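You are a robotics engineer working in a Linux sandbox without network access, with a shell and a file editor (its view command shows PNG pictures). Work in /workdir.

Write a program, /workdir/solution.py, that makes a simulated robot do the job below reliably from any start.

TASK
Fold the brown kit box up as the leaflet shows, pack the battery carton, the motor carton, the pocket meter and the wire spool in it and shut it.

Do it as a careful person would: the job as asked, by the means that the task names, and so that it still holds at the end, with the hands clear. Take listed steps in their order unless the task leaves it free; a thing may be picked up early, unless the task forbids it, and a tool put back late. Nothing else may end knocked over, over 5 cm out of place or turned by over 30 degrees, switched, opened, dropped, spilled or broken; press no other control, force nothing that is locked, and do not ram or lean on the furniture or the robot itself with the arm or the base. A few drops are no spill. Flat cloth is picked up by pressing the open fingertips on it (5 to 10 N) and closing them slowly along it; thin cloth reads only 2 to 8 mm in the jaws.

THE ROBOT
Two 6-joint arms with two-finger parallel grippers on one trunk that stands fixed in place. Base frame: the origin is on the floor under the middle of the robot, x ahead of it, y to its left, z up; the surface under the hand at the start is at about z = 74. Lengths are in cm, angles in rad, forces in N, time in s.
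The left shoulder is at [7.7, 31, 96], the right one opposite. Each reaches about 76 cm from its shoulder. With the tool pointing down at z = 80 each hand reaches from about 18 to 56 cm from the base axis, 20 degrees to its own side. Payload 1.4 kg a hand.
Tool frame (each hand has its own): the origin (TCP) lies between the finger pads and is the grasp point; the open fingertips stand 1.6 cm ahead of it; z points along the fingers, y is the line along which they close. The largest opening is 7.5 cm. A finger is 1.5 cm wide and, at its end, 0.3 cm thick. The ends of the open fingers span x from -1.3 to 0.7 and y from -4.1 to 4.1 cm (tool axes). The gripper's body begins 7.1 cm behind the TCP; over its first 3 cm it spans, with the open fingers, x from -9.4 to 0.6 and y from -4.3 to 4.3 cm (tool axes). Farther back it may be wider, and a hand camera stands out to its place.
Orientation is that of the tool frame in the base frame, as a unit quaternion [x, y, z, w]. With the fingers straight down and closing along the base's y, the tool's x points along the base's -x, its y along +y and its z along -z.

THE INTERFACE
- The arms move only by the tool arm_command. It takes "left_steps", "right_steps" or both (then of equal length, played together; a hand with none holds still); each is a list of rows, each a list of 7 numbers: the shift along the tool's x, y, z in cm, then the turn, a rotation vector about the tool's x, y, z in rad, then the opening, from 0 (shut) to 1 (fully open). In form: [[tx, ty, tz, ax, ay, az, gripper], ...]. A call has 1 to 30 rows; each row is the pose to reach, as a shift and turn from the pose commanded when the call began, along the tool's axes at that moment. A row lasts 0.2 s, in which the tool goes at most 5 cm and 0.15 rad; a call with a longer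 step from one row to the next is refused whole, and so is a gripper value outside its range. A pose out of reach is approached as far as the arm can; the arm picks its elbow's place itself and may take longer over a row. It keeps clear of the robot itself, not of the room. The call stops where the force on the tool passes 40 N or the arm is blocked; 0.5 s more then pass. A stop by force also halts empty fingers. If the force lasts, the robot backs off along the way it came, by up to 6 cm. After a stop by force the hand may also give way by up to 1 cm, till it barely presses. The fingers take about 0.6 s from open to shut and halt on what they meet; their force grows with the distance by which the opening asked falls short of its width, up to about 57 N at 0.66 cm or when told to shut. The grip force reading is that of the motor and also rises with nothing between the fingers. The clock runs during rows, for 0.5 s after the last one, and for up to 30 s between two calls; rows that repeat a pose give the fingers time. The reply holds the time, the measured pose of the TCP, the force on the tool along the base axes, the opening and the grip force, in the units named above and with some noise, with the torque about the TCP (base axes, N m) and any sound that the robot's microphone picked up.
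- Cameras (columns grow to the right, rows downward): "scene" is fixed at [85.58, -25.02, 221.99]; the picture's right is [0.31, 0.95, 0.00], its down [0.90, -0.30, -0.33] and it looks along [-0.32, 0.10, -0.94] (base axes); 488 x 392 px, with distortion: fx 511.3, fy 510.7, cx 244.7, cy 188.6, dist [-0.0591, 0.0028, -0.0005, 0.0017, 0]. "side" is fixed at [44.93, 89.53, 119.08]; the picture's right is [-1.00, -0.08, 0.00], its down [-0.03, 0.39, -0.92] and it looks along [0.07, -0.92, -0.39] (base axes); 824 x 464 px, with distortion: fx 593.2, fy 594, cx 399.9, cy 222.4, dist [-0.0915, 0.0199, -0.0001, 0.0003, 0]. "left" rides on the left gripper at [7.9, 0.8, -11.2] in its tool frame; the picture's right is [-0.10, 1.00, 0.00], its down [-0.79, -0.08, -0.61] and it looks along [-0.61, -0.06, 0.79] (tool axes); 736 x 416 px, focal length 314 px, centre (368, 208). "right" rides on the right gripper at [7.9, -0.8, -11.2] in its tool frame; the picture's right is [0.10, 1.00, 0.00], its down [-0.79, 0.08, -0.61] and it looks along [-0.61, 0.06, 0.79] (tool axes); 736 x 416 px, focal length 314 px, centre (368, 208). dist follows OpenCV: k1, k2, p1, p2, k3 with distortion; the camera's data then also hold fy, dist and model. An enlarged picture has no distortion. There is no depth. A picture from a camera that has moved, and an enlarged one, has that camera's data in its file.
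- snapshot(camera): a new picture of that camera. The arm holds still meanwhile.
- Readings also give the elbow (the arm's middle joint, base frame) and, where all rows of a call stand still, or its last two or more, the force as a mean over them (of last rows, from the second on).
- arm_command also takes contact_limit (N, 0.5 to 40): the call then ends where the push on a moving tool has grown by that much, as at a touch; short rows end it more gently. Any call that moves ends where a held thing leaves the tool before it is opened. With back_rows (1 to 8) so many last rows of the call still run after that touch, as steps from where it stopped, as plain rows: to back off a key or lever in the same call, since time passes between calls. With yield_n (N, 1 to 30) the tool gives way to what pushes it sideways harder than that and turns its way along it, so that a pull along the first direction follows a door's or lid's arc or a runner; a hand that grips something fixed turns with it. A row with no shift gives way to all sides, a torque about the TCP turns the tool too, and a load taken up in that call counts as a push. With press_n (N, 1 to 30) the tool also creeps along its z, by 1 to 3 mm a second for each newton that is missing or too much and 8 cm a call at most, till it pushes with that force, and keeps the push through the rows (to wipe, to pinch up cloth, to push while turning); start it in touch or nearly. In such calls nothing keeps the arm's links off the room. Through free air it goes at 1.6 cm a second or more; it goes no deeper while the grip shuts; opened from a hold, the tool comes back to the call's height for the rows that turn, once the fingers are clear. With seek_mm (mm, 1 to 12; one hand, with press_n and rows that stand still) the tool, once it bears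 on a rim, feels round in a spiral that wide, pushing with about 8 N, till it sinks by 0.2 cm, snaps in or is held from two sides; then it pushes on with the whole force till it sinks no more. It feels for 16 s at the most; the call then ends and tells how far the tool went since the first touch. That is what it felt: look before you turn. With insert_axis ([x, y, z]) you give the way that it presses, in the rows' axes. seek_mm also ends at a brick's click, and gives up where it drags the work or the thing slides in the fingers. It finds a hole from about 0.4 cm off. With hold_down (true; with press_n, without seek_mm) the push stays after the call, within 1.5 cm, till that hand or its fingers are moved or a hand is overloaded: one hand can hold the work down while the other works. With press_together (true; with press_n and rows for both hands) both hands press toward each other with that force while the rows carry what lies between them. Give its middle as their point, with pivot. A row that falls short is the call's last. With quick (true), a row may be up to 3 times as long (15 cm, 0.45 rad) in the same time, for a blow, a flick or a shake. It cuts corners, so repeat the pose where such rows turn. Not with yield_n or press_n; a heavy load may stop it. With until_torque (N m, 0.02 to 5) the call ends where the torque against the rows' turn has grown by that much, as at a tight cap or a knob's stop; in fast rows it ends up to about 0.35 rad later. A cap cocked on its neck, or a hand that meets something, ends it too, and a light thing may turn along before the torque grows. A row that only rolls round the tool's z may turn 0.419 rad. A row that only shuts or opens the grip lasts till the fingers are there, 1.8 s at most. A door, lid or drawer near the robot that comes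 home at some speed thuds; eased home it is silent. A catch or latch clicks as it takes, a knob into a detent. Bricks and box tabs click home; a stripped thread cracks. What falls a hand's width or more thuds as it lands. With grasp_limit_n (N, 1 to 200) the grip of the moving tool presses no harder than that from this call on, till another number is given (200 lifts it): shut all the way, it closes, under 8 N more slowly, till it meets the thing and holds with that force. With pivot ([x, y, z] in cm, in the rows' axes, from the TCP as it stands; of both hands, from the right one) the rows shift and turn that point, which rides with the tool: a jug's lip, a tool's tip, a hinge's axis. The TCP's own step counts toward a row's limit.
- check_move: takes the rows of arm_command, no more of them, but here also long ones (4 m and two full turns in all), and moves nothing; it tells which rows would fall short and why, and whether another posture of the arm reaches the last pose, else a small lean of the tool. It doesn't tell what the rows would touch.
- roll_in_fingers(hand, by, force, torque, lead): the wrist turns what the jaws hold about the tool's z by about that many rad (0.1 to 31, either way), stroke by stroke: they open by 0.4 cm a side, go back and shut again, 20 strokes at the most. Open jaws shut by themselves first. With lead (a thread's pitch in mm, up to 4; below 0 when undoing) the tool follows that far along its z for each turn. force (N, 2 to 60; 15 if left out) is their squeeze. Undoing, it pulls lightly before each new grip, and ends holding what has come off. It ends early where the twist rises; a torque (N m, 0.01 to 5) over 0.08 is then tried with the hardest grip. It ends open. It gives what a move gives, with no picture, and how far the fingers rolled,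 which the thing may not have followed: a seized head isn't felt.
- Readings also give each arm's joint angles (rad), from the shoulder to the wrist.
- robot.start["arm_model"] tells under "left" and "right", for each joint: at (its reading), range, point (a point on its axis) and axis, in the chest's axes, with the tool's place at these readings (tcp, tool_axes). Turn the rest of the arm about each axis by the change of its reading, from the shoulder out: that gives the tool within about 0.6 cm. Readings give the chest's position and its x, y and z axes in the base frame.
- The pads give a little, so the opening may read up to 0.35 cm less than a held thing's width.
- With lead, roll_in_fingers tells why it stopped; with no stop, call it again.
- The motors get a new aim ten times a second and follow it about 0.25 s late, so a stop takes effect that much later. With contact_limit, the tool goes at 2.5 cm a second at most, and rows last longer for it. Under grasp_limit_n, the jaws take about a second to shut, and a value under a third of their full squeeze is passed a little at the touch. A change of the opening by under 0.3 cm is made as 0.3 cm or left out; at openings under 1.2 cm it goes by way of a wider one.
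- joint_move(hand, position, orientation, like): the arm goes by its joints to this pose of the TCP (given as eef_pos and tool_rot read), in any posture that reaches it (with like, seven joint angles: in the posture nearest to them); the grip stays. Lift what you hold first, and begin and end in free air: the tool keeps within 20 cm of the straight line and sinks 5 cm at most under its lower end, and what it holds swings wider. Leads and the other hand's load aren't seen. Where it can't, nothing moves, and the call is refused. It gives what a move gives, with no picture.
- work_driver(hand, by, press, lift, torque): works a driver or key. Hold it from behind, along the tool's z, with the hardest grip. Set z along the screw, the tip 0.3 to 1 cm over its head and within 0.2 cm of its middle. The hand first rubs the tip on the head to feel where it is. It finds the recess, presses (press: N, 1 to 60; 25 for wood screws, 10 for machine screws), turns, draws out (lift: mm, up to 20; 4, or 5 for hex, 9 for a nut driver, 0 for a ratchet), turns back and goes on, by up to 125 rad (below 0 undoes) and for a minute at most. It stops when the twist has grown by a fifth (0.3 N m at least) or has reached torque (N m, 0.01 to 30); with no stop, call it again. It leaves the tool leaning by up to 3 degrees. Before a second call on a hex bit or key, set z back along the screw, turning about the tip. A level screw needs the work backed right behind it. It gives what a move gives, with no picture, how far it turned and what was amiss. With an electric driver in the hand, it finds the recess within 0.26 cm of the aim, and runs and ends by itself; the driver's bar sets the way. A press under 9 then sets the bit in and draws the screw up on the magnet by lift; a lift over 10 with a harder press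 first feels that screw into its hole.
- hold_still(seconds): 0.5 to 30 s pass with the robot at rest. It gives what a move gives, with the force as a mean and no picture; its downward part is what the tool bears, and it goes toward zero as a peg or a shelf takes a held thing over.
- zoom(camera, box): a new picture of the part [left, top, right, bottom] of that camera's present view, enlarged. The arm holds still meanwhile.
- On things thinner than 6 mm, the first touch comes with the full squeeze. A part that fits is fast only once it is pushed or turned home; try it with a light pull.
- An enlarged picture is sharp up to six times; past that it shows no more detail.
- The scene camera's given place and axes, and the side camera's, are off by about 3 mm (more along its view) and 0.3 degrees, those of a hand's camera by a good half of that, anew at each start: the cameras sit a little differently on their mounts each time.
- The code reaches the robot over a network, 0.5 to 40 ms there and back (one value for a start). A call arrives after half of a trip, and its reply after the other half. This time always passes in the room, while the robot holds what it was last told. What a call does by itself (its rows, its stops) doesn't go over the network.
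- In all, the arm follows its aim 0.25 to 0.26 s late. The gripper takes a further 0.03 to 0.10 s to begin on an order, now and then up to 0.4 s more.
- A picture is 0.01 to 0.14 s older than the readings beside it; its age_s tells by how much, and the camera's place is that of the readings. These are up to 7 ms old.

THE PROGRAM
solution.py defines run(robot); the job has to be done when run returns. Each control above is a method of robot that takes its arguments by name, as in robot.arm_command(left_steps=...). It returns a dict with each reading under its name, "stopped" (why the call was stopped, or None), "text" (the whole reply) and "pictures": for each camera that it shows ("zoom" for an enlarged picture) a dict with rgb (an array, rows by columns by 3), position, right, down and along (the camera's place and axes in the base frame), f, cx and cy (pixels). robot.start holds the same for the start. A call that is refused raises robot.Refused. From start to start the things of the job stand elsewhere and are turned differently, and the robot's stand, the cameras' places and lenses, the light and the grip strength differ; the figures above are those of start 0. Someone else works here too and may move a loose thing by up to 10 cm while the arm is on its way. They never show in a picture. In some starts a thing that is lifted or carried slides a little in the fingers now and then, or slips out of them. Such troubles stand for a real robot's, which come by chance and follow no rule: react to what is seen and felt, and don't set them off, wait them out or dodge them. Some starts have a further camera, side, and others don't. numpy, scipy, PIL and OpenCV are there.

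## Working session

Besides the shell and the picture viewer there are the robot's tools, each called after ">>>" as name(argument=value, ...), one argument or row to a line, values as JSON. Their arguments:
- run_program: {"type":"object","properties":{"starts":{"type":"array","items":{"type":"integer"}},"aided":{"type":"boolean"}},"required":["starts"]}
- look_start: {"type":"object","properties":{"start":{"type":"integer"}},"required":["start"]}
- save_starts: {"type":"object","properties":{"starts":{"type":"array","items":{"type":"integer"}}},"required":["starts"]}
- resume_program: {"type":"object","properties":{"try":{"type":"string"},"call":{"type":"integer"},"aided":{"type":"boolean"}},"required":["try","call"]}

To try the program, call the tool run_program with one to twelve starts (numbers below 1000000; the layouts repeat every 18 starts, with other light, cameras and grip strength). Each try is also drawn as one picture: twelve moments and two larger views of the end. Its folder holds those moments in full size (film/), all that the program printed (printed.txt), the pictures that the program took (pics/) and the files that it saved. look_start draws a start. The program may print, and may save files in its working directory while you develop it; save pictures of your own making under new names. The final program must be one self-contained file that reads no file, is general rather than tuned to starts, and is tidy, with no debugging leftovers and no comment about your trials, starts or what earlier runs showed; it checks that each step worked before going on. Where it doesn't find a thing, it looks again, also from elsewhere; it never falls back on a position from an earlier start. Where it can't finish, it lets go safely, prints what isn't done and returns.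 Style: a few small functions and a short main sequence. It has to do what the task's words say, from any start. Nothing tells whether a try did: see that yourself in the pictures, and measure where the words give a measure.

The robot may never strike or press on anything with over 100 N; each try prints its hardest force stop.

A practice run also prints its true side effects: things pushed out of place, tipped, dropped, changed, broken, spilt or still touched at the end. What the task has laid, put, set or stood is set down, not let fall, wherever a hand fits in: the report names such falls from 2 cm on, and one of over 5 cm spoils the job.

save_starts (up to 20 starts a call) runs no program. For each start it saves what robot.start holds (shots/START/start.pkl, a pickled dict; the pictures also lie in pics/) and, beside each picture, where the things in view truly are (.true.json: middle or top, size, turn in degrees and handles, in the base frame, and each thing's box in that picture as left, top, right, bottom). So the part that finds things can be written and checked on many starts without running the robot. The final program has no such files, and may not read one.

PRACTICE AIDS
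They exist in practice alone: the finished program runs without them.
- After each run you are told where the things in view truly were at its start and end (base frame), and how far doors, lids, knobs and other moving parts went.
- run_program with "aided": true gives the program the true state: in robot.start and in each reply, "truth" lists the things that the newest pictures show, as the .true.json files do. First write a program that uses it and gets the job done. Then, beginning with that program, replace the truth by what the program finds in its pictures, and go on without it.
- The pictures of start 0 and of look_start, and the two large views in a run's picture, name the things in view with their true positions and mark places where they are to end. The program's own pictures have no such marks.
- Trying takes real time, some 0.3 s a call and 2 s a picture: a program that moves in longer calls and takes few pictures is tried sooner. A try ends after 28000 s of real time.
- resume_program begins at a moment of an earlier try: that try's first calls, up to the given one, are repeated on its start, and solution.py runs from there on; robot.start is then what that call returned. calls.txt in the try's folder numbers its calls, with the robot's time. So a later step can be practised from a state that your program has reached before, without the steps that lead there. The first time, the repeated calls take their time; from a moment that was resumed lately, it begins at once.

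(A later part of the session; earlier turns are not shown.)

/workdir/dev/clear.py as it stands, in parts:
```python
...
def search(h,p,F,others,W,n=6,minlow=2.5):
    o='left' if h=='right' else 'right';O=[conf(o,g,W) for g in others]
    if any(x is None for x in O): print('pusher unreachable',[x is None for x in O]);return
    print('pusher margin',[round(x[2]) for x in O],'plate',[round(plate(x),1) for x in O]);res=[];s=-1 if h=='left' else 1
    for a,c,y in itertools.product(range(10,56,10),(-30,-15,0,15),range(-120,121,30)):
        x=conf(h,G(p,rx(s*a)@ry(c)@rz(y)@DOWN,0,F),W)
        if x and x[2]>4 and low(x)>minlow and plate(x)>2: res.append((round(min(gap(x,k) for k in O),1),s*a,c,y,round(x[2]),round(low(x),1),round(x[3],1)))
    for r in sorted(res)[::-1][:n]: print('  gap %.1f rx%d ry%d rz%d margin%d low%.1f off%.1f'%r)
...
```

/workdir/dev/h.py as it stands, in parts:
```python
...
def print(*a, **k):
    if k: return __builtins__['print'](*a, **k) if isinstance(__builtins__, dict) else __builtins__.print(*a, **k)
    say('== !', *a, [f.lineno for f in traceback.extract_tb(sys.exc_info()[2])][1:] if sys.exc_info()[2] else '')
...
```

```bash
cd /workdir && cat src/f_lid.py src/g_main.py; cat dev/h.py; cat S; cat V; cat B
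```

```text
# ---------------------------------------------------------------- the back wall and the lid

CLAMP = Goal((0, 8.8, 0.9), DOWN)
HELD = CLAMP.but(F=-10 * Z, M=100 * X)
PACKING_PLACE = Frame(39, 6, 0)


def back(angle):
    """The direction that rises from -y by that angle."""
    return up(180 - angle)


def on_lid(wall, lid, way, off=0):
    """The point `way` along the lid and `off` outside it, for these angles of the back wall and of the lid on it."""
    return (0, -9.15, 0.14) + 4.8 * back(wall) + way * back(wall + lid) + off * back(wall + lid - 90)


def clamp(bot, higher=0):
    """The left hand takes the tray by its doubled front wall."""
    bot.hop('left', CLAMP.by(0, 0, higher, gap=3.4), 6.5)
    bot.take('left', CLAMP.by(0, 0, higher), 'the front wall', FRONT_WALL)


def carry_tray(bot, place, higher=0):
    """The left hand sets the tray down at another place and keeps hold of it."""
    bot.park('right')
    if bot.goal('left').gap > 0 or bot.gap('left') < FRONT_WALL[0]:
        look(bot, TRAY)
        clamp(bot, higher)
    held = bot.goal('left').slack()
    bot.move('left', held.by(0, 0, 0.4))
    bot.frame = bot.box = place
    bot.move('left', [held.by(0, 0, 0.4), held, HELD.but(p=held.p)], speed=10, spin=29, hold=1)
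    bot.check('left', 'the front wall', FRONT_WALL)


def unclamp(bot):
    held = bot.goal('left').slack()
    bot.move('left', [held, held.but(gap=3), held.but(gap=3).above(7)])


def push_lid(bot, goals):
    """The right hand pushes from behind while the left one bears the tray down and holds against it."""
    bot.move('right', goals, bot.goal('left').but(F=-14 * Z - goals[-1].F[1] * Y, M=140 * X), speed=8)


def raise_lid(bot):
    """Lift the tray to get a finger under the lid's end, then draw the lid and the back wall up past upright."""
    def behind(slope, push=1.5):
        wall = np.interp(slope, (0, 45, 110), (0, 28, 90))
        point = on_lid(wall, slope - wall, 18.6, 0.35 + 3.3 * sin(max(0, 49 - slope)))
        return Goal(point, rz(slope / 6 - 30) @ rx(58) @ DOWN, F=push * (back(slope + 90) + back(slope)))
    carry_tray(bot, bot.workplace)
    under = Goal((0, -33, 0.4), rz(-30) @ rx(58) @ DOWN)
    bot.hop('right', under.by(0, -5, 0.7))
    bot.move('left', CLAMP.by(0, 0, 3.5, R=rx(-4) @ DOWN), speed=5, hold=1)
    bot.move('right', under, speed=6)
    bot.move('left', [CLAMP, HELD], speed=5)
    for slopes in ((15, 25, 35, 45), (55, 65, 75, 85), (95, 105, 114, 122)):
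        push_lid(bot, [behind(slope) for slope in slopes])
    bot.wait(3)
    bot.move('right', [behind(slope, 0) for slope in range(112, 41, -14)] + [behind(42, 0).by(0, -4, 3)], HELD, speed=12)


def find_lid(bot):
    """The angles of the back wall and of the lid on it, from the slope at which the lid's outline fits best."""
    def share(wall, lid):
        edges = (FLAP - np.outer((1, 0, 0), on_lid(0, 0, 0))) @ rx(wall + lid)
        edges[:, 0] += on_lid(wall, lid, 0)
        edges = edges @ bot.box.R.T
        edges[:, 0] += bot.box.origin
        pixels, _, found = find_edges(brown, picture, edges, 6)
        return (found / (1 + (length(pixels - project(picture, edges[:, 0])) / 3) ** 2)).mean()
    picture = bot.scene_picture(bot.box.world((0, -25, 10)), 16)
    brown = brownness(picture)
    return max(((min(slope, 37), max(0, slope - 37)) for slope in range(70)), key=lambda angles: share(*angles))


def present_lid(bot, place):
    """Set the tray at a place that suits the right hand, see that the lid stands up there, and give its angles."""
    for _ in range(3):
        carry_tray(bot, place)
        wall, lid = find_lid(bot)
        if wall + lid > 36:
            return wall, lid
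        raise_lid(bot)
    raise Trouble('the lid does not stay up')


def jaws_along(point, z, x, gap, moment, away):
    """The fingertips `away` short of a point, with these axes of the tool."""
    return Goal(point - away * z, np.array([x, np.cross(z, x), z]).T, gap, M=moment)


def fold_wing(bot, sx):
    """Take a wing of the lid from the lid's end and twist it in, far past square."""
    wall, lid = present_lid(bot, Frame(40, 1, -28) if sx > 0 else Frame(43, 10, -6))
    along, inward, first = back(wall + lid), back(wall + lid + 90), 0 if sx > 0 else 30

    def wing(angle, gap=0, moment=0, away=0):
        out = sx * cos(angle) * X + sin(angle) * inward
        return jaws_along(on_lid(wall, lid, 13.5) + sx * 8.23 * X + 2.5 * out, -cos(15) * along - sin(15) * out,
                          sin(15) * along - cos(15) * out, gap, moment * np.cross(sx * X, inward), away)
    before = wing(first, 7, away=3.8)
    bot.move('right', [before.by(*-4 * inward), before, wing(first, 7)])
    bot.take('right', [wing(first, 1.5), wing(first)], 'a wing', (0.1, 1.1))
    if bot.gap('right') > 0.3:
        bot.move('right', [wing(angle, 0, 35) for angle in (30, 45, 60, 75)], hold=5)
        bot.take('right', [wing(55, 0, 15), wing(35), wing(35, 2), wing(35, 2), wing(35)], 'a wing', (0.1, 0.45))
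    for angles in ((45, 60, 75, 90), (105, 120, 135, 148, 158)):
        bot.move('right', [wing(angle, 0, 35) for angle in angles])
    bot.wait(3)
    bot.move('right', [wing(140, 0, 25), wing(120, 0, 10), wing(100)])
    bot.check('right', 'a wing')
    bot.move('right', wing(96, 2.5), hold=2)
    bot.move('right', wing(96, 2.5, away=5.5))


def fold_wings(bot):
    for sx in (1, -1):
        attempt(bot, fold_wing, sx)


def fold_flap(bot):
    """Twist the lid's flap just past square: it springs back far enough to wedge the lid shut later."""
    wall, lid = present_lid(bot, PACKING_PLACE)

    def flap(angle, gap=0, moment=0, away=0):
        sag = min(angle / 10, 10) * (moment > 0)
        out = back(wall + lid - 2 * sag + angle)
        return jaws_along(on_lid(wall - sag, lid - sag, 17.35) + 1.3 * out, sin(30) * X - cos(30) * out,
                          -cos(30) * X - sin(30) * out, gap, -moment * X, away)
    before = flap(0, 7, away=5)
    bot.move('right', [before.by(*6 * back(wall + lid - 90)), before, flap(0, 7)])
    bot.take('right', [flap(0, 2), flap(0)], 'the flap')
    for angles in ((10, 20, 30), (45, 60, 75), (90, 105, 120)):
        bot.move('right', [flap(angle, 0, 35) for angle in angles])
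    bot.wait(3)
    bot.move('right', [flap(100, 0, 20), flap(80, 0, 10), flap(65)])
    bot.check('right', 'the flap')
    bot.move('right', flap(60, 3), hold=2)
    bot.move('right', flap(60, 3, away=4.5))
    unclamp(bot)


# ---------------------------------------------------------------- packing and shutting

SLOTS = [(3.4, -3.2), (-3.4, -3.2), (3.4, 3.3), (-3.4, 3.3)]


def pack(bot):
    """Put each thing at a free place in the tray, till all are seen to lie there, clear of the walls."""
    todo = list(SIZES)
    for _ in range(9):
        if not look(bot, TRAY).near(PACKING_PLACE, 3, 10):
            carry_tray(bot, PACKING_PLACE, 2.1)
            unclamp(bot)
            continue
        find_items(bot, todo)
        places = [bot.box.shifted(x * out, y * out, yaw) for out in (1, 1.2) for yaw in (0, -90, 90) for x, y in SLOTS]
        out = {name: abs(bot.box.local(bot.items[name].corners())[:, :2]).max() for name in SIZES}
        if max(out.values()) < 7.9:
            return
        todo = [name for name in SIZES if out[name] >= 7.9 or all(bot.items[name].distance(p.origin) for p in places[:4])]
        move_one(bot, sorted(todo, key=lambda name: out[name] > 9), places, 20, 6.3)
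    raise Trouble('not all the things could be packed')


def over_hinge(lid, press, brace):
    """The right hand's open jaws: one fingertip braces the upright back wall, the other presses on the lid."""
    foot = np.array([0, -9.29, 4])
    span, F = on_lid(90, lid, 6.3, 0.2) - foot, press * back(180 + lid)
    return Goal(foot - X, rx(bearing(span[2], span[1])) @ DOWN, length(span), F + brace * Y, np.cross(span, F),
                (0.1, -length(span) / 2, 1.8))


def bring_lid_over(bot):
    """Push the back wall upright and the lid over the tray, which the left hand keeps from sliding away."""
    def behind(wall, push):
        return Goal(on_lid(wall, 0, -0.95, 0.14) - X, rx(np.interp(wall, (40, 90), (65, 76))) @ DOWN, 0,
                    push * back(wall + 90), point=(0.1, 0, 1.8))

    def stop(lean, gap, push):
        return Goal((0, 9.3, 3), rx(-lean) @ DOWN, gap, -push * Y, point=(0.1, gap / 2, 1.8))
    carry_tray(bot, Frame(41, 0, -12), 2.1)
    bot.hop('right', behind(37, 0).by(0, -20, 1))
    bot.move('right', behind(37, 0).by(0, -2, 0))
    push_lid(bot, [behind(wall, wall / 12) for wall in (37, 50, 63, 76, 90)])
    push_lid(bot, [over_hinge(15, 0, 7), over_hinge(24, 2, 5)])
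    bot.move('left', [stop(0, 0.9, 5), stop(0, 3.3, 5), stop(60, 3.3, 5)], speed=4)
    bot.move('right', [over_hinge(lid, 3, 3) for lid in (32, 40, 48, 56, 62)], stop(60, 3.3, 5), speed=4, spin=17, hold=1)
    bot.frame = bot.box = bot.box.shifted(0, bot.where('left')[1] - 9.1)
    bot.move('left', [stop(60, 3.3, 0).by(0, 1, 0), stop(60, 2, 0).by(0, 5, 1.5)], over_hinge(62, 3, 1), speed=5)


def over_flap(lid, flap, press=2, push=0):
    """The left hand's open jaws astride the lid's end: one fingertip on the lid, the other on the flap."""
    top = on_lid(90, lid, 14.85, 0.14)
    span = on_lid(90, lid, 17.35) + 2.7 * up(90 - lid - flap) + 0.14 * up(180 - lid - flap) - top
    return Goal(top, rx(bearing(span[2], span[1])) @ ry(-14) @ DOWN, length(span), -press * Z - push * Y,
                np.cross(span, -push * Y), (0.4, -length(span) / 2, 1.8))


def tuck_flap(bot):
    """Pinch the flap in, go down till its edge is behind the front wall, and press the lid home."""
    bot.hop('left', over_flap(54, 60, 0), 16.5)
    bot.settle('left')
    bot.move('left', [over_flap(63, 50, 1), over_flap(71, 45)], over_hinge(56, 0, 2), speed=4, hold=1)
    bot.move('left', [over_flap(71, flap, 2, push) for flap, push in ((60, 0), (72, 1), (84, 2))], over_hinge(56, 0, 4), spin=12, grip=200)
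    bot.move('left', [over_flap(71, flap, 2, 2) for flap in (100, 116)], spin=12, hold=2)
    bot.move('left', [over_flap(76, 114, 3, 2), over_flap(81, 112, 4, 2)], speed=2, hold=1)
    bot.move('left', over_flap(82, 0, 3, 1), over_hinge(56, 0, 1), spin=23)
    bot.move('left', [over_flap(87, 0, 5), over_flap(91, 0, 9)], speed=3)
    bot.wait(5)
    bot.move('right', over_hinge(56, 0, 0).by(0, -6, 6), [over_flap(91, 0, 0), over_flap(91, 0, 0).by(0, 2, 5)])
    bot.wait(3)


def shut(bot):
    bring_lid_over(bot)
    tuck_flap(bot)
    box = look(bot, TRAY)
    picture = bot.scene_picture(box.origin, 16)
    if find_edges(brownness(picture), picture, placed(BACK, box, picture), 6)[2].mean() < 0.6:
        raise Trouble('the lid did not stay shut')
# ---------------------------------------------------------------- the job

STEPS = [(calibrate, 'find the blank'),
         (choose_workplace, 'find the things to pack'),
         (clear_table, 'make room'),
         (fold_far_side, 'fold the far side'),
         (fold_near_side, 'fold the near side'),
         (crease_near_side, 'crease the near side'),
         (fold_ears, 'fold the ears'),
         (fold_front, 'fold and lock the front wall'),
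         (raise_lid, 'raise the back wall and the lid'),
         (fold_wings, 'fold the wings'),
         (fold_flap, 'fold the flap'),
         (pack, 'pack the things'),
         (shut, 'shut the lid')]


def attempt(bot, step, *args):
    """Do a step. Where it goes wrong, let go and begin it anew."""
    for _ in range(4):
        try:
            return step(bot, *args)
        except (Trouble, bot.robot.Refused) as trouble:
            print(f'{step.__name__}: {trouble}')
            bot.let_go('right')
            bot.let_go('left')
            bot.command_anew()
    raise GivenUp


def run(robot):
    bot = Bot(robot)
    for done, (step, _) in enumerate(STEPS):
        try:
            attempt(bot, step)
        except GivenUp:
            print('Not done:', '; '.join(what for _, what in STEPS[done:]))
            return
    print('The box is folded, packed and shut.')


# ================================================================ dev harness
import pickle, sys, time, traceback
np.set_printoptions(precision=2, suppress=True, linewidth=200)
LOG = None
def say(*a): print(*a, file=LOG, flush=True)
class Rec:
    def __init__(s, robot, start, n, W=(0, (0, 0, 0))):
        s.r, s.start, s.n, s.Refused, s.T, s.seen, s.now, s.W = robot, start, n, robot.Refused, {}, {}, {}, W
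        s.note(robot.start)
    def note(s, r):
        if r.get('truth'):
            s.now = {t['name'].replace('brown kit box ', '').replace('brown kit ', ''): t for t in map(s.mine, r['truth'])}; s.T.update(s.now)
        s.time = r.get('time_s', 0)
    def mine(s, t):
        t = dict(t)
        for k in ('centre', 'pivot'):
            if k in t: t[k] = rz(s.W[0]) @ t[k] + s.W[1]
        if 'yaw' in t: t['yaw'] += s.W[0]
        return t
    def align(s, box):
        t = s.T['box']; v = np.array(t['centre']) - s.T['lid flap']['pivot']; a = box.yaw - bearing(-v[0], v[1])
        s.W = a, (box.origin - rz(a) @ t['centre']) * (1, 1, 0); s.T = {n: s.mine(t) for n, t in s.T.items()}; s.seen = {}; say('world offset', box.origin - t['centre'], '%.2f' % a)
    def __getattr__(s, name):
        def f(**k):
            s.n += 1; r = getattr(s.r, name)(**k); s.note(r)
            ex = [l[:150] for l in r['text'].split('\n') if l and not l.startswith(('left_', 'right_', 'time_s', 'chest', 'left joints', 'right joints', 'stops so far'))] if name == 'arm_command' else []
            if ex or r.get('stopped'): say('#%d !!' % s.n, ex, r.get('stopped'))
            return r
        return f
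def caller():
    f = [x for x in traceback.extract_stack() if x.name not in ('play', 'move', 'swing', 'hop', 'rise', 'caller', 'report', '_play', '_wait', 'wait', 'halted', 'settle', '_scene', '_hand', 'keep', 'park', 'take', 'attempt')]
    return '%s.%s:%d' % (f[-2].name[:9], f[-1].name[:12], f[-1].lineno)
def true_box(bot):
    t = bot.robot.T['box']; return Frame(*t['centre'][:2], t['yaw'] % 360 - 180)
def report(bot, hands, tag=''):
    R = bot.robot; T = R.now; o = '#%d %s %s' % (R.n, caller(), tag)
    N = {n: t['now'] for n, t in T.items() if 'now' in t and abs(t['now'] - R.seen.get(n, 0)) > 1.9}; R.seen.update(N)
    o += ' '.join('%s=%.0f' % (''.join(w[0] for w in n.split()).upper() + ('g' if 'wing' in n else ''), v) for n, v in sorted(N.items()))
    if 'box' in T:
        t = T['box']; d = bot.box.local(np.array(t['centre'])) - (0, 0, .1); dy = true_box(bot).yaw - bot.box.yaw
        if 'lid' in T and T['lid']['pivot'][2] > 74.3:
            v = true_box(bot).local(np.array(T['lid']['pivot'])); o += ' b~%.0f' % bearing(v[2] - d[2] - .14, -v[1] - 9.15)
        if abs(d).max() > .17 or abs(dy) > 1.2 or t['tilt']: o += ' B%.1f,%.1f,%.1f y%.0f t%s' % (*d, dy, t['tilt'])
    for n, t in T.items():
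        if n.split()[-1] in ('carton', 'meter', 'spool'):
            c = np.r_[t['centre'], t['tilt'] / 10]
            if n in R.seen and length(c - R.seen[n]) > (.25 if R.stage in ('pack', 'clear_table') else 15): o += ' %s@%.1f,%.1f,%.1f y%.0f t%s' % (n[:4], *bot.frame.local(c[:3]), t['yaw'], t['tilt']); R.seen[n] = c
            R.seen.setdefault(n, c)
    for h in hands:
        w = bot.where(h); o += ' |%s g%.2f %.1f,%.1f,%.1f e%.1f,%.1f,%.1f F%.0f,%.0f,%.0f' % (h[0], bot.gap(h), *w, *(w - bot.goal(h).p), *np.array(bot.reading[h + '_contact_force']) @ bot.frame.R)
    say(o.replace('-0.0', '0').replace('0.0,', '0,').replace('-0,', '0,') if 0 else o.replace('-0.0', '0.0'))
_P, _W, _S, _H = Bot.play, Bot.wait, Bot.scene_picture, Bot.hand_picture
def _play(bot, paths, grip=None, jolts=2):
    try: return _P(bot, paths, grip, jolts)
    finally: report(bot, paths)
def _wait(bot, s): _W(bot, s); report(bot, [], 'wait ')
PICS = []
def keep(bot, pic, kind):
    PICS.append(dict(kind=kind, n=bot.robot.n, tag=caller(), stage=bot.robot.stage, box=(bot.box.x, bot.box.y, bot.box.yaw), truth=dict(bot.robot.T), fresh=list(bot.robot.now),
                     cam={k: v for k, v in pic.items() if k != 'rgb'}, png=cv2.imencode('.png', pic['rgb'])[1]))
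    return pic
def _scene(bot, *a): return keep(bot, _S(bot, *a), 'scene')
def _hand(bot, h): return keep(bot, _H(bot, h), h)
Bot.play, Bot.wait, Bot.scene_picture, Bot.hand_picture = _play, _wait, _scene, _hand
def print(*a, **k):
    if k: return __builtins__['print'](*a, **k) if isinstance(__builtins__, dict) else __builtins__.print(*a, **k)
    say('== !', *a, [f.lineno for f in traceback.extract_tb(sys.exc_info()[2])][1:] if sys.exc_info()[2] else '')
_FL = find_lid
def find_lid(bot):
    r = _FL(bot); T = bot.robot.T; say('== lid', r, *[round(T[k]['now']) for k in ('back wall', 'lid', 'lid flap') if k in T]); return r
def freeze(v):
    if isinstance(v, dict): return {k: freeze(x) for k, x in v.items()}
    if type(v).__name__ in ('Arm', 'Frame', 'Goal', 'Item'): return ('!', type(v).__name__, freeze(vars(v)))
    return v
def thaw(v):
    if isinstance(v, dict): return {k: thaw(x) for k, x in v.items()}
    if isinstance(v, tuple) and len(v) == 3 and isinstance(v[0], str) and v[0] == '!':
        o = object.__new__(globals()[v[1]]); vars(o).update(thaw(v[2])); return o
    return v
def run(robot):
    global LOG
    LOG = open('log.txt', 'w'); saved, first = {}, 0; names = [s.__name__ for s, _ in STEPS]
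    if RESUME:
        import glob
        key = lambda r: np.array(r['right_eef_pos'] + r['left_eef_pos'])
        old = min((o for t in RESUME[0].split(',') for f in glob.glob('/workdir/runs/%s_*/stages.pkl' % t) for o in [pickle.load(open(f, 'rb'))] if RESUME[1] in o),
                  key=lambda o: length(key(o[RESUME[1]]['state']['reading']) - key(robot.start)) + abs(o[RESUME[1]]['state']['reading']['time_s'] - robot.start['time_s']))
        first = names.index(RESUME[1]); o = old[RESUME[1]]; saved = old
        R = Rec(robot, old['start'], o['n'], o['W']); R.T = {**o['T'], **R.T}; bot = Bot(R); vars(bot).update(thaw(o['state']))
    else:
        R = Rec(robot, robot.start, 0); bot = Bot(R); saved['start'] = {k: v for k, v in robot.start.items() if k != 'pictures'}
        saved['start']['pictures'] = {k: dict(v) for k, v in robot.start['pictures'].items()}
    try:
        for step, _ in STEPS[first:]:
            R.stage = step.__name__
            state = freeze({k: v for k, v in vars(bot).items() if k != 'robot'}); state['reading'] = {k: v for k, v in bot.reading.items() if k != 'pictures'}
            saved[R.stage] = pickle.loads(pickle.dumps(dict(n=R.n, T=R.T, W=R.W, state=state)))
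            say('== %s call %d t=%.0f' % (R.stage, R.n, R.time))
            if R.stage == STOP: break
            step(bot) if ONCE else attempt(bot, step)
            if R.stage == 'calibrate' and R.T: R.align(bot.box); [say(h, a.errors.round(1).tolist()) for h, a in bot.arms.items()]
        else: say('== DONE call %d t=%.0f' % (R.n, R.time))
    except Exception as e:
        say('== FAIL', R.stage, repr(e), '' if isinstance(e, GivenUp) else traceback.format_exc()[-700:], [(f.name, f.lineno) for f in traceback.extract_tb(e.__traceback__)][1:])
    finally:
        say('== END', ' '.join('%s=%.0f' % (''.join(w[0] for w in n.split()).upper() + ('g' if 'wing' in n else ''), t['now']) for n, t in sorted(R.T.items()) if 'now' in t))
        pickle.dump(saved, open('stages.pkl', 'wb')); pickle.dump(PICS, open('pics.pkl', 'wb'))
#!/bin/bash
# S RUNDIR STAGE [from] [n] [width]: log lines of a stage
sed -n "/^== $2 /,\$p" /workdir/runs/$1/log.txt | sed -E "s/^(#[0-9]+) [a-z_<>]+\./\1 /; s/(!! ).*\] stopped in/\1/; s/; the commanded.*//; s/-0([, ])/0\1/g; s/ y0 t0//; s/0\.0/0/g" | grep -vE "^#[0-9]+ (look|find_items|let_go|hand_picture):" | tail -n +${3:-1} | head -${4:-30} | cut -c1-${5:-170}
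#!/bin/bash
# V RUN [grep pattern] [width] [tail]
for d in /workdir/runs/$1*; do echo "--- $(basename $d)"; grep -E "${2:-==|!!}" $d/log.txt | grep -v "^left\|^right\|^world" | sed -E "s/^(#[0-9]+) [a-z_<>]+\./\1 /; s/(!! ).*\] stopped in/\1/; s/; the commanded.*//; s/-0([, ])/0\1/g" | cut -c1-${3:-170} | tail -${4:-40}; done
#!/bin/bash
# B final | B [STOP [TRIES STAGE]]  (X=extra file)
cd /workdir
python3 - "$@" <<'PY'
import sys,glob,os
a=sys.argv[1:]
s='\n\n\n'.join(open(f).read().strip('\n') for f in sorted(glob.glob('src/*.py')))+'\n'
open('dev/lib.py','w').write(s)
if a[:1]!=['final']:
    s+='\nONCE=%r'%bool(os.environ.get('ONCE'))+'\nSTOP=%r\nRESUME=%r\n'%(a[0] if a else None,tuple(a[1:3]) or None)+open('dev/h.py').read()
    if os.environ.get('X'): s+=open('dev/'+os.environ['X']+'.py').read()
open('solution.py','w').write(s)
if len(a)>2:
    import pickle
    for t in a[1].split(','):
        for f in glob.glob('runs/%s_*/stages.pkl'%t): print(f.split('/')[1],pickle.load(open(f,'rb')).get(a[2],{}).get('n'))
PY
python3 -c "import runpy;runpy.run_path('/workdir/solution.py')"; python3 -m pyflakes solution.py 2>/dev/null | head
```

```bash
cd /workdir && ./S 111_start146 fold_front 0 60 210; diff dev/src_108/e_fold.py src/e_fold.py | grep -n -i -A3 -B3 "tipped\|raising\|2\.8" | head -80
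```

```text
== fold_front call 353 t=702
#357 get_under_fr:1200  |l g00 1.1,22.7,8.1 e0.1,0.1,0.1 F-1,0,0
#358 get_under_fr:1200  |l g00 1.0,22.8,1.2 e0,0.2,0.1 F-5,-1,3
#359 get_under_fr:1201  |r g3.04 -8.7,1.9,7.1 e0.1,-0.1,0.1 F-1,-1,0
#360 get_under_fr:1201  |r g3.04 -8.7,2.1,2.5 e0,0.1,0.2 F1,-1,1
#361 get_under_fr:1202  |r g0.23 -8.8,2.0,2.3 e0,0,0 F-1,-1,-0
#362 get_under_fr:1203  B0.1,0.1,2.3 y0 t11 |r g0.23 -8.0,2.0,6.3 e-0.1,0,0 F-1,0,-2
#363 get_under_fr:1205  B0.1,-0.2,2.3 y0 t11 |l g00 1.3,18.0,0 e0.3,0.4,-0.3 F2,3,2
#364 get_under_fr:1207 FW=3 B0.1,-0.4,0.5 y0 t1 |r g0.23 -8.5,1.8,3.0 e0.1,-0.2,0 F3,2,-1
#365 get_under_fr:1208  B0.1,-0.4,0.2 y0 t1 |r g3.04 -8.5,1.7,3.0 e0.2,-0.3,0 F1,0,-0
#366 hold_far_sid:1217  B0.1,-0.4,0.2 y0 t1 |r g3.04 -8.6,1.9,7.8 e0,-0.2,-0.2 F1,0,-3
#367 hold_far_sid:1217  B0,-0.4,0.2 y0 t1 |r g7.49 3.9,-0.1,8.2 e0.2,-0.1,0.2 F0,1,-0
#368 hold_far_sid:1217  B0,-0.4,0.2 y0 t1 |r g7.49 3.8,0,1.7 e0.1,0,0.4 F-5,0,2
#369 hold_far_sid:1218  B0,-0.5,0 |r g7.49 3.7,-0.3,0.5 e0,-0.3,0.2 F1,0,10
#370 hold_far_sid:1219 LS=92 B0.2,-0.5,0 |r g5.12 3.9,-0.2,0.3 e0.2,-0.2,0 F-2,0,18
#371 roll_front_o:1245 FW=31 IW=8 LFE=88 WT=9 B0.2,-0.5,0 |l g0.82 1.2,16.2,4.7 e0.2,-0.4,0.8 F1,1,-5 |r g5.15 3.9,-0.2,0.4 e0.2,-0.2,0.1 F0,-1,19
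#372 roll_front_o:1245 FW=59 RFE=86 B0.2,-0.5,0 |l g3.46 1.0,14.3,5.1 e0,-0.5,0.6 F2,1,-2 |r g5.12 3.9,-0.1,0.4 e0.2,-0.1,0.1 F-2,-2,18
#373 roll_front_o:1245 FW=87 IW=6 LFE=90 RFE=89 WT=7 B0.2,-0.5,0 |l g4.36 0.9,10.6,5.1 e-0.1,-0.5,0.4 F-4,2,2 |r g5.12 3.9,-0.1,0.4 e0.2,-0.1,0.1 F-1,-3,17
#374 roll_front_o:1245 FW=90 IW=13 WT=21 B0.2,-0.5,0 |l g4.69 0.8,8.6,4.2 e-0.2,-0.7,-0.1 F7,1,0 |r g5.12 3.8,-0.1,0.4 e0.1,-0.1,0.1 F-1,-4,18
#375 roll_front_o:1245 RFE=92 WT=44 B0.2,-0.5,0 |l g4.69 0.9,8.6,3.9 e-0.1,-0.7,-0.4 F2,1,3 |r g5.12 3.8,-0.1,0.4 e0.1,-0.1,0.1 F0,-2,19
#376 roll_front_o:1245 WT=66 B0.2,-0.5,0 |l g4.42 0.9,8.9,3.5 e-0.1,-0.4,-0.8 F-1,1,5 |r g5.12 3.8,-0.1,0.4 e0.1,-0.1,0.1 F-2,-2,18
#377 roll_front_o:1245 IW=38 WT=71 B0.2,-0.5,0 |l g4.12 0.9,9.2,3.4 e-0.1,-0.1,-0.9 F-1,1,7 |r g5.12 3.8,-0.2,0.3 e0.1,-0.2,0 F-1,1,18
#378 roll_front_o:1245 IW=54 B0.2,-0.5,0 |l g3.83 1.0,9.4,3.1 e0,0,-0.5 F2,0,5 |r g5.12 3.9,-0.2,0.4 e0.2,-0.2,0.1 F0,0,19
#379 roll_front_o:1245 IW=65 WT=75 B0.2,-0.5,0 |l g3.33 1.1,9.1,2.1 e0.1,-0.3,-0.6 F2,-1,5 |r g5.15 3.9,-0.2,0.4 e0.2,-0.2,0.1 F-2,-1,19
#380 roll_front_o:1245 FW=87 IW=71 RFE=89 B0.2,-0.5,0 |l g3.56 1.0,8.9,-0.1 e0,-0.5,-2.1 F2,-2,5 |r g5.12 3.9,-0.2,0.4 e0.2,-0.2,0.1 F0,-2,19
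#381 roll_front_o:1245  B0.2,-0.5,0 |l g3.86 0.9,9.1,-0.2 e-0.1,-0.3,-0.5 F2,-1,16 |r g5.12 3.8,-0.1,0.4 e0.1,-0.1,0.1 F-1,-1,19
#382 !!  row 4 (left hand): the held thing left the tool
#385 !!  row 4 (left hand): the held thing left the tool
#388 roll_front_o:1245 IW=95 LS=88 WT=69 B0,-0.2,0 |l g2.21 0.8,9.1,0.1 e-0.2,-0.3,-0.3 F1,2,0 |r g5.08 4.2,-0.2,0.4 e0.5,-0.2,0.1 F-3,-2,19
#388 roll_front_o:1245  B0,-0.2,0 |l g2.21 0.8,9.1,0.1 e-0.2,-0.3,-0.3 F1,2,0 |r g5.08 4.2,-0.2,0.4 e0.5,-0.2,0.1 F-3,-2,19
#388 roll_front_o:1245  B0,-0.2,0 |l g2.21 0.8,9.1,0.1 e-0.2,-0.3,-0.3 F1,2,0 |r g5.08 4.2,-0.2,0.4 e0.5,-0.2,0.1 F-3,-2,19
#389 roll_front_o:1246 FW=90 IW=110 B0,-0.2,0 |l g0.86 0.8,9.0,0.1 e-0.2,-0.4,-0.3 F3,-1,-0
#390 lock_front:1252  B0,-0.2,0 |l g0.86 0.7,9.0,0.1 e-0.1,-0.1,0 F1,2,0
#391 lock_front:1254 IW=113 WT=67 B0,-0.2,0 |l g0.92 0.7,9.1,0.8 e-0.1,0.1,0.6 F7,-5,-2
#392 lock_front:1255  B0,-0.2,0 |l g0.92 0.7,9.2,-0.4 e-0.1,0.2,-0.5 F-1,1,22
#393 lock_front:1254  B0,-0.2,0 |l g0.92 0.4,9.1,0.7 e-0.3,0.1,0.6 F7,-5,-3
#394 lock_front:1255  B0,-0.2,0 |l g0.92 0.5,9.3,-0.4 e-0.3,0.2,-0.5 F-1,1,22
#395 lock_front:1254  B0,-0.2,0 |l g0.92 0.4,9.2,0.7 e-0.4,0.2,0.5 F3,-1,-1
#396 lock_front:1255  B0,-0.2,0 |l g0.92 0.4,9.3,-0.4 e-0.3,0.3,-0.6 F0,-1,22
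#397 lock_front:1258  B0,-0.2,0 |l g0.92 0.4,9.0,0.1 e-0.4,0,0 F2,1,-0
#398 lock_front:1261 FW=52 IW=68 LFE=85 RFE=86 WT=41 |l g00 -0.1,8.3,6.4 e-0.1,0,-0.3 F2,-1,-0
#399 lock_front:1262  |l g00 -0.1,8.4,6.4 e-0.1,0,-0.3 F0,0,-1
#400 lock_front:1262  |l g00 -0.1,8.3,6.7 e-0.1,0,0 F1,1,-1
#401 lock_front:1263 IW=73 WT=43 |l g00 0.2,8.2,5.5 e0.2,-0.1,0.4 F1,-1,2
#402 lock_front:1264 IW=81 LFE=89 LS=90 RFE=89 RS=90 |l g00 0.1,8.2,4.5 e0.1,-0.1,-0.6 F2,-3,19
#403 lock_front:1265 IW=65 LS=71 WT=39 |l g00 0.1,8.3,8.3 e0.1,0,0.2 F-1,2,-2 |r g7.49 4.4,0.1,0.8 e0.7,0.1,0.5 F1,0,0
== ! fold_front: the tabs did not click [1275, 1267]
#416 get_under_fr:1200  |l g00 1.2,22.6,8.2 e0.2,0,0.2 F0,0,1
#417 get_under_fr:1200  |l g00 1.0,22.5,1.2 e0,-0.1,0.1 F-5,-1,4
#418 get_under_fr:1201  |r g3.10 -8.6,1.8,7.0 e0.2,-0.2,0 F0,-1,-0
#419 get_under_fr:1201  |r g3.10 -8.6,2.1,2.6 e0.1,0.1,0.3 F-3,-3,2
#420 get_under_fr:1202 RFE=85 RS=87 |r g0.23 -8.8,2.0,2.4 e0,0,0.1 F0,0,-1
#421 get_under_fr:1203  B0,0.1,2.2 y0 t11 |r g0.23 -8.0,2.1,6.2 e0,0.1,0 F-1,0,-0
#422 get_under_fr:1205  B0.1,0.1,2.2 y0 t11 |l g00 1.1,17.9,0.1 e0.1,0.3,-0.2 F-3,0,3
#423 get_under_fr:1207  B-0.1,-0.1,0.3 y0 t1 |r g0.23 -8.7,2.0,2.9 e-0.1,0,-0.1 F1,0,-0
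#424 get_under_fr:1208  |r g3.04 -8.7,2.0,2.9 e-0.1,0,-0.1 F0,1,0
#425 hold_far_sid:1217  |r g3.04 -8.9,1.9,7.8 e-0.3,-0.2,-0.2 F0,0,-2
#426 hold_far_sid:1217  |r g7.49 3.6,0,8.1 e-0.1,0,0.1 F-2,0,1
#427 hold_far_sid:1217  |r g7.49 3.8,0.1,1.5 e0.1,0.1,0.2 F0,-1,3
#428 hold_far_sid:1218  |r g7.49 3.6,-0.3,0.4 e-0.1,-0.3,0.1 F-2,-1,14
```

```bash
cd /workdir && cat > dev/ff.py <<'E'
import sys,glob,re
for run in sys.argv[1:]:
  for d in sorted(glob.glob('runs/%s*'%run)):
    try: t=open(d+'/log.txt').read()
    except: continue
    if '== fold_front' not in t: continue
    t=t.split('== fold_front')[1].split('\n== ')[0]
    st={'WT':0,'IW':0,'FW':0}; o=[]; B=None;k=0
    for l in t.split('\n'):
        for n,v in re.findall(r'\b(WT|IW|FW)=(-?\d+)',l): st[n]=int(v)
        if 'roll_front_o' in l:
            k+=1
            m=re.search(r' B([-\d.]+),([-\d.]+)',l)
            e=re.search(r'\|l g([\d.]+) ([-\d.,]+) e([-\d.,]+)',l)
            if k==1: B=m.group(2) if m else '0'
            if 3<=k<=10: o.append('%d/%d(%s)'%(st['WT'],st['IW'],','.join(e.group(3).split(',')[1:]) if k in(3,5,7) else ''))
    print(d[5:],'B',B,' '.join(o).replace('()',''),'OK' if 'click' in t else 'NO')
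E
python3 dev/ff.py 104 105 107 109 110 111
```

```text
104_start54 B -0.8 9/8(-0.6,0.5) 18/13 41/13(-0.8,-0.3) 71/13 97/13(0.1,-1.1) 97/24 97/33 97/57 OK
104_start58 B -1.2 9/8(-0.5,0.5) 17/13 44/13(-0.8,-0.4) 71/13 98/13(-0.2,-1.0) 98/24 98/36 98/56 OK
104_start61 B -0.7 10/8(-0.6,0.5) 22/13 44/13(-0.7,-0.3) 76/13 98/13(0.1,-1.1) 98/29 98/39 98/56 NO
104_start62 B -0.8 8/7(-0.5,0.6) 19/13 44/13(-0.8,-0.6) 70/13 97/13(0.1,-1.2) 97/25 97/33 97/48 OK
104_start66 B -1.3 8/6(-0.5,0.3) 14/11 38/11(-0.5,-0.3) 61/14 82/14(-0.4,-0.3) 98/24 98/39 98/49 OK
105_start55 B -0.5 8/7(-0.5,0.6) 19/13 45/13(-0.4,-0.5) 72/13 97/13(0.2,-1.0) 97/25 97/36 97/47 OK
105_start56 B -0.6 9/8(-0.6,0.4) 20/13 44/13(-0.6,-0.4) 72/13 97/13(0.3,-1.0) 97/24 97/38 97/48 OK
105_start57 B -0.8 9/8(-0.7,0.7) 14/12 33/12(-0.8,-0.1) 65/12 93/14(0.1,-0.8) 93/18 89/30 97/49 OK
105_start60 B -0.9 9/8(-0.6,0.5) 16/13 39/13(-0.8,-0.5) 67/13 97/13(-0.2,-1.2) 97/23 97/38 97/48 OK
105_start63 B -0.5 8/7(-0.5,0.3) 21/13 45/13(-0.7,-0.6) 73/13 96/13(0.2,-1.1) 96/25 96/36 96/47 OK
105_start64 B -0.4 8/7(-0.6,0.6) 19/13 41/13(-0.7,-0.3) 71/13 97/13(0.1,-1.1) 97/24 97/37 97/47 OK
105_start77 B -0.5 8/8(-0.5,0.6) 20/13 40/13(-0.6,-0.1) 69/13 97/13(0.1,-1.1) 97/25 97/34 97/55 OK
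107_start101 B -0.7 8/7(-0.4,0.3) 20/13 46/13(-0.5,-0.5) 72/13 98/13(0.1,-0.9) 98/25 98/38 98/47 OK
107_start103 B -0.9 9/8(-0.5,0.6) 17/13 42/13(-0.9,-0.3) 73/13 94/15(-0.1,-0.9) 97/29 97/39 97/51 OK
107_start104 B -1.1 9/8(-0.7,0.6) 18/13 46/13(-0.8,-0.5) 72/13 97/14(0.1,-0.9) 97/27 97/38 97/56 OK
107_start105 B -0.5 9/8(-0.6,0.5) 20/13 43/13(-0.6,-0.4) 67/13 94/13(0.2,-0.9) 91/30 97/39 97/50 OK
107_start106 B -0.7 9/8(-0.5,0.5) 17/13 41/13(-0.9,-0.4) 67/13 97/13(-0.1,-1.3) 97/19 97/33 97/50 OK
107_start107 B -0.6 9/8(-0.5,0.4) 17/13 41/13(-0.8,-0.2) 63/13 97/15(0.0,-1.0) 97/26 97/39 97/47 OK
107_start111 B -1.1 6/5(0.0,-0.1) 2/1 2/1(-0.5,0.4) 2/1 2/1(2.4,-2.5) 4/4 4/4 14/14 NO
109_start112 B -0.7 9/8(-0.5,0.5) 23/13 46/13(-0.6,-0.4) 76/13 98/13(0.2,-0.8) 98/26 98/38 98/51 OK
109_start113 B 0 8/7(-0.4,0.4) 21/13 42/13(-0.3,-0.3) 76/13 97/13(0.4,-1.1) 97/22 97/33 97/47 OK
109_start114 B -0.4 9/8(-0.6,0.4) 21/13 41/13(-0.6,-0.3) 71/13 97/13(0.1,-1.0) 97/25 97/33 97/55 OK
109_start116 B -0.5 8/7(-0.6,0.6) 21/13 42/13(-0.6,-0.3) 76/13 97/13(0.3,-1.1) 97/25 97/40 97/48 OK
109_start118 B -0.3 8/7(-0.6,0.6) 20/13 40/13(-0.6,-0.2) 74/13 97/13(0.3,-1.1) 97/25 97/36 97/47 OK
109_start120 B -0.3 7/6(-0.4,0.5) 25/13 52/13(-0.4,-0.5) 83/13 98/13(0.5,-0.7) 98/26 98/39 98/52 OK
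110_start133 B -0.2 8/7(-0.5,0.3) 24/13 50/13(-0.4,-0.6) 84/13 98/15(0.4,-1.0) 98/23 98/33 98/56 OK
110_start135 B -0.3 8/7(-0.4,0.4) 23/13 46/13(-0.5,-0.6) 78/13 98/15(0.4,-1.1) 98/28 98/39 98/48 OK
110_start137 B -0.4 9/8(-0.4,0.5) 19/13 42/13(-0.5,-0.5) 66/13 94/13(0.2,-0.9) 92/24 97/27 97/50 OK
110_start141 B -0.5 8/7(-0.4,0.4) 21/13 42/13(-0.6,-0.4) 74/13 98/13(0.2,-1.1) 98/24 98/34 98/47 OK
110_start142 B -0.4 7/8(-0.4,0.3) 29/12 60/12(-0.2,-1.1) 88/12 98/12(0.8,-0.8) 98/28 98/35 98/56 OK
111_start144 B -0.5 8/7(-0.5,0.5) 21/13 44/13(-0.6,-0.4) 74/13 94/15(0.4,-0.8) 94/24 97/36 97/47 OK
111_start145 B -0.4 8/7(-0.4,0.4) 20/13 41/13(-0.6,-0.5) 68/13 94/13(0.3,-0.8) 90/28 97/32 97/46 OK
111_start146 B -0.5 7/6(-0.5,0.4) 21/13 44/13(-0.7,-0.4) 66/13 71/38(-0.1,-0.9) 71/54 75/65 75/71 NO
111_start147 B -0.3 8/7(-0.5,0.4) 18/13 40/13(-0.5,-0.6) 65/13 94/13(0.5,-1.0) 94/23 98/28 98/51 OK
111_start148 B -0.7 7/6(-0.5,0.4) 27/13 54/13(-0.5,-0.8) 80/13 98/13(0.3,-0.9) 98/27 98/44 98/48 OK
111_start155 B -0.5 9/8(-0.4,0.5) 21/13 48/13(-0.5,-0.5) 67/13 70/43(0.2,-0.7) 70/62 73/69 73/69 NO
111_start157 B -0.4 8/7(-0.6,0.7) 19/13 39/13(-0.7,-0.1) 67/13 94/13(0.2,-0.9) 94/21 97/30 97/47 OK
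111_start161 B -0.4 10/8(-0.6,0.5) 19/13 39/13(-0.7,-0.1) 66/13 72/37(-0.1,-0.8) 72/56 76/68 78/68 NO
```

```bash
cd /workdir && diff dev/src_108/e_fold.py src/e_fold.py | tail -60; ./S 111_start147 fold_front 15 14 200; ./S 111_start155 fold_front 15 22 200
```

```text
4a5,11
>     def roomiest(least, most, yaws, beyond):
>         def crowding(place):
>             points = place.world([(x, y, 0) for y in range(-30, 21, 2) for x in range(10, 15 if y < -14 else beyond + 1)])
>             blank = (abs(bot.box.local(points)[:, :2] - (0, -8)) < (15.5, 29.5)).all(1)
>             return (room(points)[~blank] < 0.3).sum() - (place.x + place.yaw / 4) / 3
>         least = np.clip(bot.box.x - 3, least, most)
>         return min((Frame(x, -8, yaw) for x in np.linspace(least, most, 6) for yaw in yaws), key=crowding)
7,13c14
<     swept = np.array([(x, y, 0) for y in range(-36, 21, 2) for x in np.arange(10, 14.1 if y < -14 else 18.1)])
<     for x in range(42, 34, -1):
<         bot.workplace, bot.outpost = Frame(min(x, 39.5), -8, 0), Frame(x, -8, 0)
<         points = bot.outpost.world(swept)
<         blank = (abs(bot.box.local(points)[:, :2] - (0, -8)) < (15.5, 29.5)).all(1)
<         if (room(points)[~blank] > 0.3).all():
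<             break
---
>     bot.workplace, bot.outpost = roomiest(35, 39.5, (0,), 18), roomiest(37, 42, (0, -6, -12), 15)
211c212
<     folded = Goal((sx * 5.5, sy * 8.8, 3), DOWN, 4.5)
---
>     folded = Goal((sx * 5.5, sy * 8.8, 3), ry(-12 - sx * 12) @ DOWN, 4.5)
#376 hold_far_sid:1219 LS=90 B0.2,-0.3,0 |r g5.16 3.8,-0.3,0.1 e0.1,-0.3,-0.2 F2,0,18
#377 roll_front_o:1245 FW=34 IW=7 WT=8 B0.2,-0.3,0 |l g0.78 1.0,16.1,4.5 e0,-0.6,0.7 F4,1,-6 |r g5.17 3.8,-0.2,0.1 e0.1,-0.2,-0.2 F2,-2,18
#378 roll_front_o:1245 FW=61 LFE=88 B0.2,-0.3,0 |l g3.48 1.0,14.2,5.1 e0,-0.7,0.6 F3,1,-2 |r g5.16 3.8,-0.1,0.1 e0.1,-0.1,-0.2 F-1,-2,16
#379 roll_front_o:1245 FW=87 RFE=89 B0.2,-0.3,0 |l g4.37 0.9,10.6,5.1 e-0.1,-0.5,0.4 F1,1,1 |r g5.16 3.8,-0.1,0.1 e0.1,-0.1,-0.2 F-1,-2,16
#380 roll_front_o:1245 FW=91 IW=13 LFE=90 WT=18 B0.2,-0.3,0 |l g4.69 0.7,8.7,4.2 e-0.3,-0.6,-0.1 F2,2,2 |r g5.16 3.8,-0.1,0.2 e0.1,-0.1,-0.1 F0,-4,16
#381 roll_front_o:1245 RFE=92 WT=40 B0.2,-0.3,0 |l g4.69 0.5,8.8,3.7 e-0.5,-0.5,-0.6 F0,2,3 |r g5.16 3.8,-0.1,0.1 e0.1,-0.1,-0.2 F1,-3,17
#382 roll_front_o:1245 RFE=95 WT=65 B0.2,-0.3,0 |l g4.41 0.3,9.2,3.4 e-0.7,-0.2,-0.9 F-2,2,5 |r g5.16 3.8,-0.2,0.1 e0.1,-0.2,-0.2 F1,0,17
#383 roll_front_o:1245 FW=85 RFE=89 RS=90 WT=94 B0.2,-0.3,0 |l g4.12 0.3,9.9,3.3 e-0.7,0.5,-1.0 F-4,2,5 |r g5.14 3.8,-0.2,0.1 e0.1,-0.2,-0.2 F1,1,16
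#384 roll_front_o:1245 IW=23 B0.2,-0.3,0 |l g3.83 0.4,9.6,3.5 e-0.6,0.3,-0.2 F-2,0,6 |r g5.14 3.8,-0.2,0.1 e0.1,-0.2,-0.2 F0,0,17
#385 roll_front_o:1245 FW=88 IW=28 WT=98 B0.2,-0.3,0 |l g3.31 0.5,9.3,2.8 e-0.5,-0.1,0.1 F0,1,6 |r g5.14 3.9,-0.2,0.1 e0.2,-0.2,-0.2 F-2,0,17
#386 roll_front_o:1245 IW=51 B0.2,-0.3,0 |l g3.40 0.3,9.1,0.2 e-0.7,-0.3,-1.8 F1,0,5 |r g5.14 3.8,-0.2,0.1 e0.1,-0.2,-0.2 F0,-3,17
#387 roll_front_o:1245 IW=46 B0.2,-0.3,0 |l g3.72 0.3,9.0,-0.6 e-0.7,-0.4,-0.9 F3,-2,15 |r g5.14 3.8,-0.2,0.1 e0.1,-0.2,-0.2 F0,-2,17
#388 roll_front_o:1245 IW=70 WT=91 B0.2,-0.3,0 |l g2.40 0.4,8.8,-0.1 e-0.6,-0.6,-0.5 F3,-2,0 |r g5.14 3.8,-0.2,0.1 e0.1,-0.2,-0.2 F0,-1,17
#389 roll_front_o:1246 IW=109 WT=71 B0.2,-0.3,0 |l g0.85 0.5,9.0,0 e-0.5,-0.4,-0.4 F2,-2,-1
#372 hold_far_sid:1219 LS=92 WT=2 B0,-0.5,0 |r g5.18 3.8,-0.1,0.2 e0.1,-0.1,-0.1 F4,0,17
#373 roll_front_o:1245 FW=30 IW=8 WT=9 B0,-0.5,0 |l g0.84 1.2,16.3,4.7 e0.2,-0.3,0.8 F0,3,-5 |r g5.18 3.7,-0.1,0.2 e0,-0.1,-0.1 F2,-3,17
#374 roll_front_o:1245 FW=59 LFE=89 B0,-0.5,0 |l g3.47 1.1,14.3,5.1 e0.1,-0.5,0.6 F3,1,-3 |r g5.18 3.7,0,0.2 e0,0,-0.1 F1,-2,16
#375 roll_front_o:1245 FW=86 RFE=89 B0,-0.5,0 |l g4.36 1.0,10.7,5.2 e0,-0.4,0.5 F1,2,2 |r g5.18 3.7,0,0.2 e0,0,-0.1 F0,-2,17
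#376 roll_front_o:1245 FW=90 IW=13 WT=21 B0,-0.5,0 |l g4.69 1.0,8.8,4.3 e0,-0.5,0 F0,3,3 |r g5.18 3.8,0,0.2 e0.1,0,-0.1 F2,-5,18
#377 roll_front_o:1245 WT=48 B0,-0.5,0 |l g4.70 1.0,8.8,3.8 e0,-0.5,-0.5 F1,2,4 |r g5.18 3.7,0,0.2 e0,0,-0.1 F2,-2,16
#378 roll_front_o:1245 WT=67 B0,-0.5,0 |l g4.42 1.0,9.2,3.8 e0,-0.1,-0.5 F-6,3,7 |r g5.18 3.7,-0.1,0.2 e0,-0.1,-0.1 F1,-1,16
#379 roll_front_o:1245 IW=43 WT=70 B0,-0.5,0 |l g4.10 0.9,9.5,3.6 e-0.1,0.2,-0.7 F-1,1,6 |r g5.18 3.7,-0.1,0.2 e0,-0.1,-0.1 F2,0,16
#380 roll_front_o:1245 IW=62 B0,-0.5,0 |l g3.82 0.8,9.5,2.9 e-0.2,0.1,-0.8 F-1,2,4 |r g5.18 3.7,-0.1,0.2 e0,-0.1,-0.1 F0,0,17
#381 roll_front_o:1245 IW=69 WT=73 B0,-0.5,0 |l g3.34 0.9,9.1,2.1 e-0.1,-0.2,-0.6 F2,-1,4 |r g5.18 3.8,-0.1,0.2 e0.1,-0.1,-0.1 F-1,-1,16
#382 roll_front_o:1245 FW=87 B0,-0.5,0 |l g3.64 0.9,9.0,0.3 e-0.1,-0.4,-1.7 F-3,2,5 |r g5.18 3.8,-0.1,0.2 e0.1,-0.1,-0.1 F1,-2,17
#383 roll_front_o:1245  B0,-0.5,0 |l g3.94 0.9,9.3,0.1 e-0.1,-0.1,-0.2 F0,2,17 |r g5.18 3.8,-0.1,0.2 e0.1,-0.1,-0.1 F0,-1,16
#384 !!  row 4 (left hand): the held thing left the tool
#387 roll_front_o:1245 IW=94 LS=88 WT=70 B-0.1,-0.5,0 |l g2.18 0.9,9.0,0.3 e-0.1,-0.4,-0.1 F-8,7,2 |r g5.08 4.0,-0.2,0.2 e0.3,-0.2,-0.1 F0,-1,19
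#387 roll_front_o:1245  B-0.1,-0.5,0 |l g2.18 0.9,9.0,0.3 e-0.1,-0.4,-0.1 F-8,7,2 |r g5.08 4.0,-0.2,0.2 e0.3,-0.2,-0.1 F0,-1,19
#388 roll_front_o:1246 FW=90 IW=111 B-0.1,-0.5,0 |l g0.84 0.9,8.8,0.4 e-0.1,-0.6,0 F3,-2,-2
#389 lock_front:1252  B-0.1,-0.5,0 |l g0.91 0.8,8.8,0.4 e0,0,0 F-2,4,-1
#390 lock_front:1254 IW=114 WT=66 B-0.1,-0.5,0 |l g0.91 0.7,8.9,0.9 e-0.2,0.1,0.5 F4,-2,-3
#391 lock_front:1255 IW=111 WT=69 B-0.1,-0.5,0 |l g0.91 0.8,9.1,0.1 e-0.1,0.3,-0.3 F0,0,23
#392 lock_front:1254 IW=114 WT=66 B-0.1,-0.5,0 |l g0.91 0.4,9.0,0.8 e-0.4,0.2,0.4 F2,-2,-2
#393 lock_front:1255 IW=112 WT=68 B-0.1,-0.5,0 |l g0.91 0.4,9.1,0.1 e-0.5,0.3,-0.4 F-1,1,22
#394 lock_front:1254  B-0.1,-0.4,0 |l g0.91 0.3,9.0,0.8 e-0.6,0.2,0.4 F-1,1,-1
```

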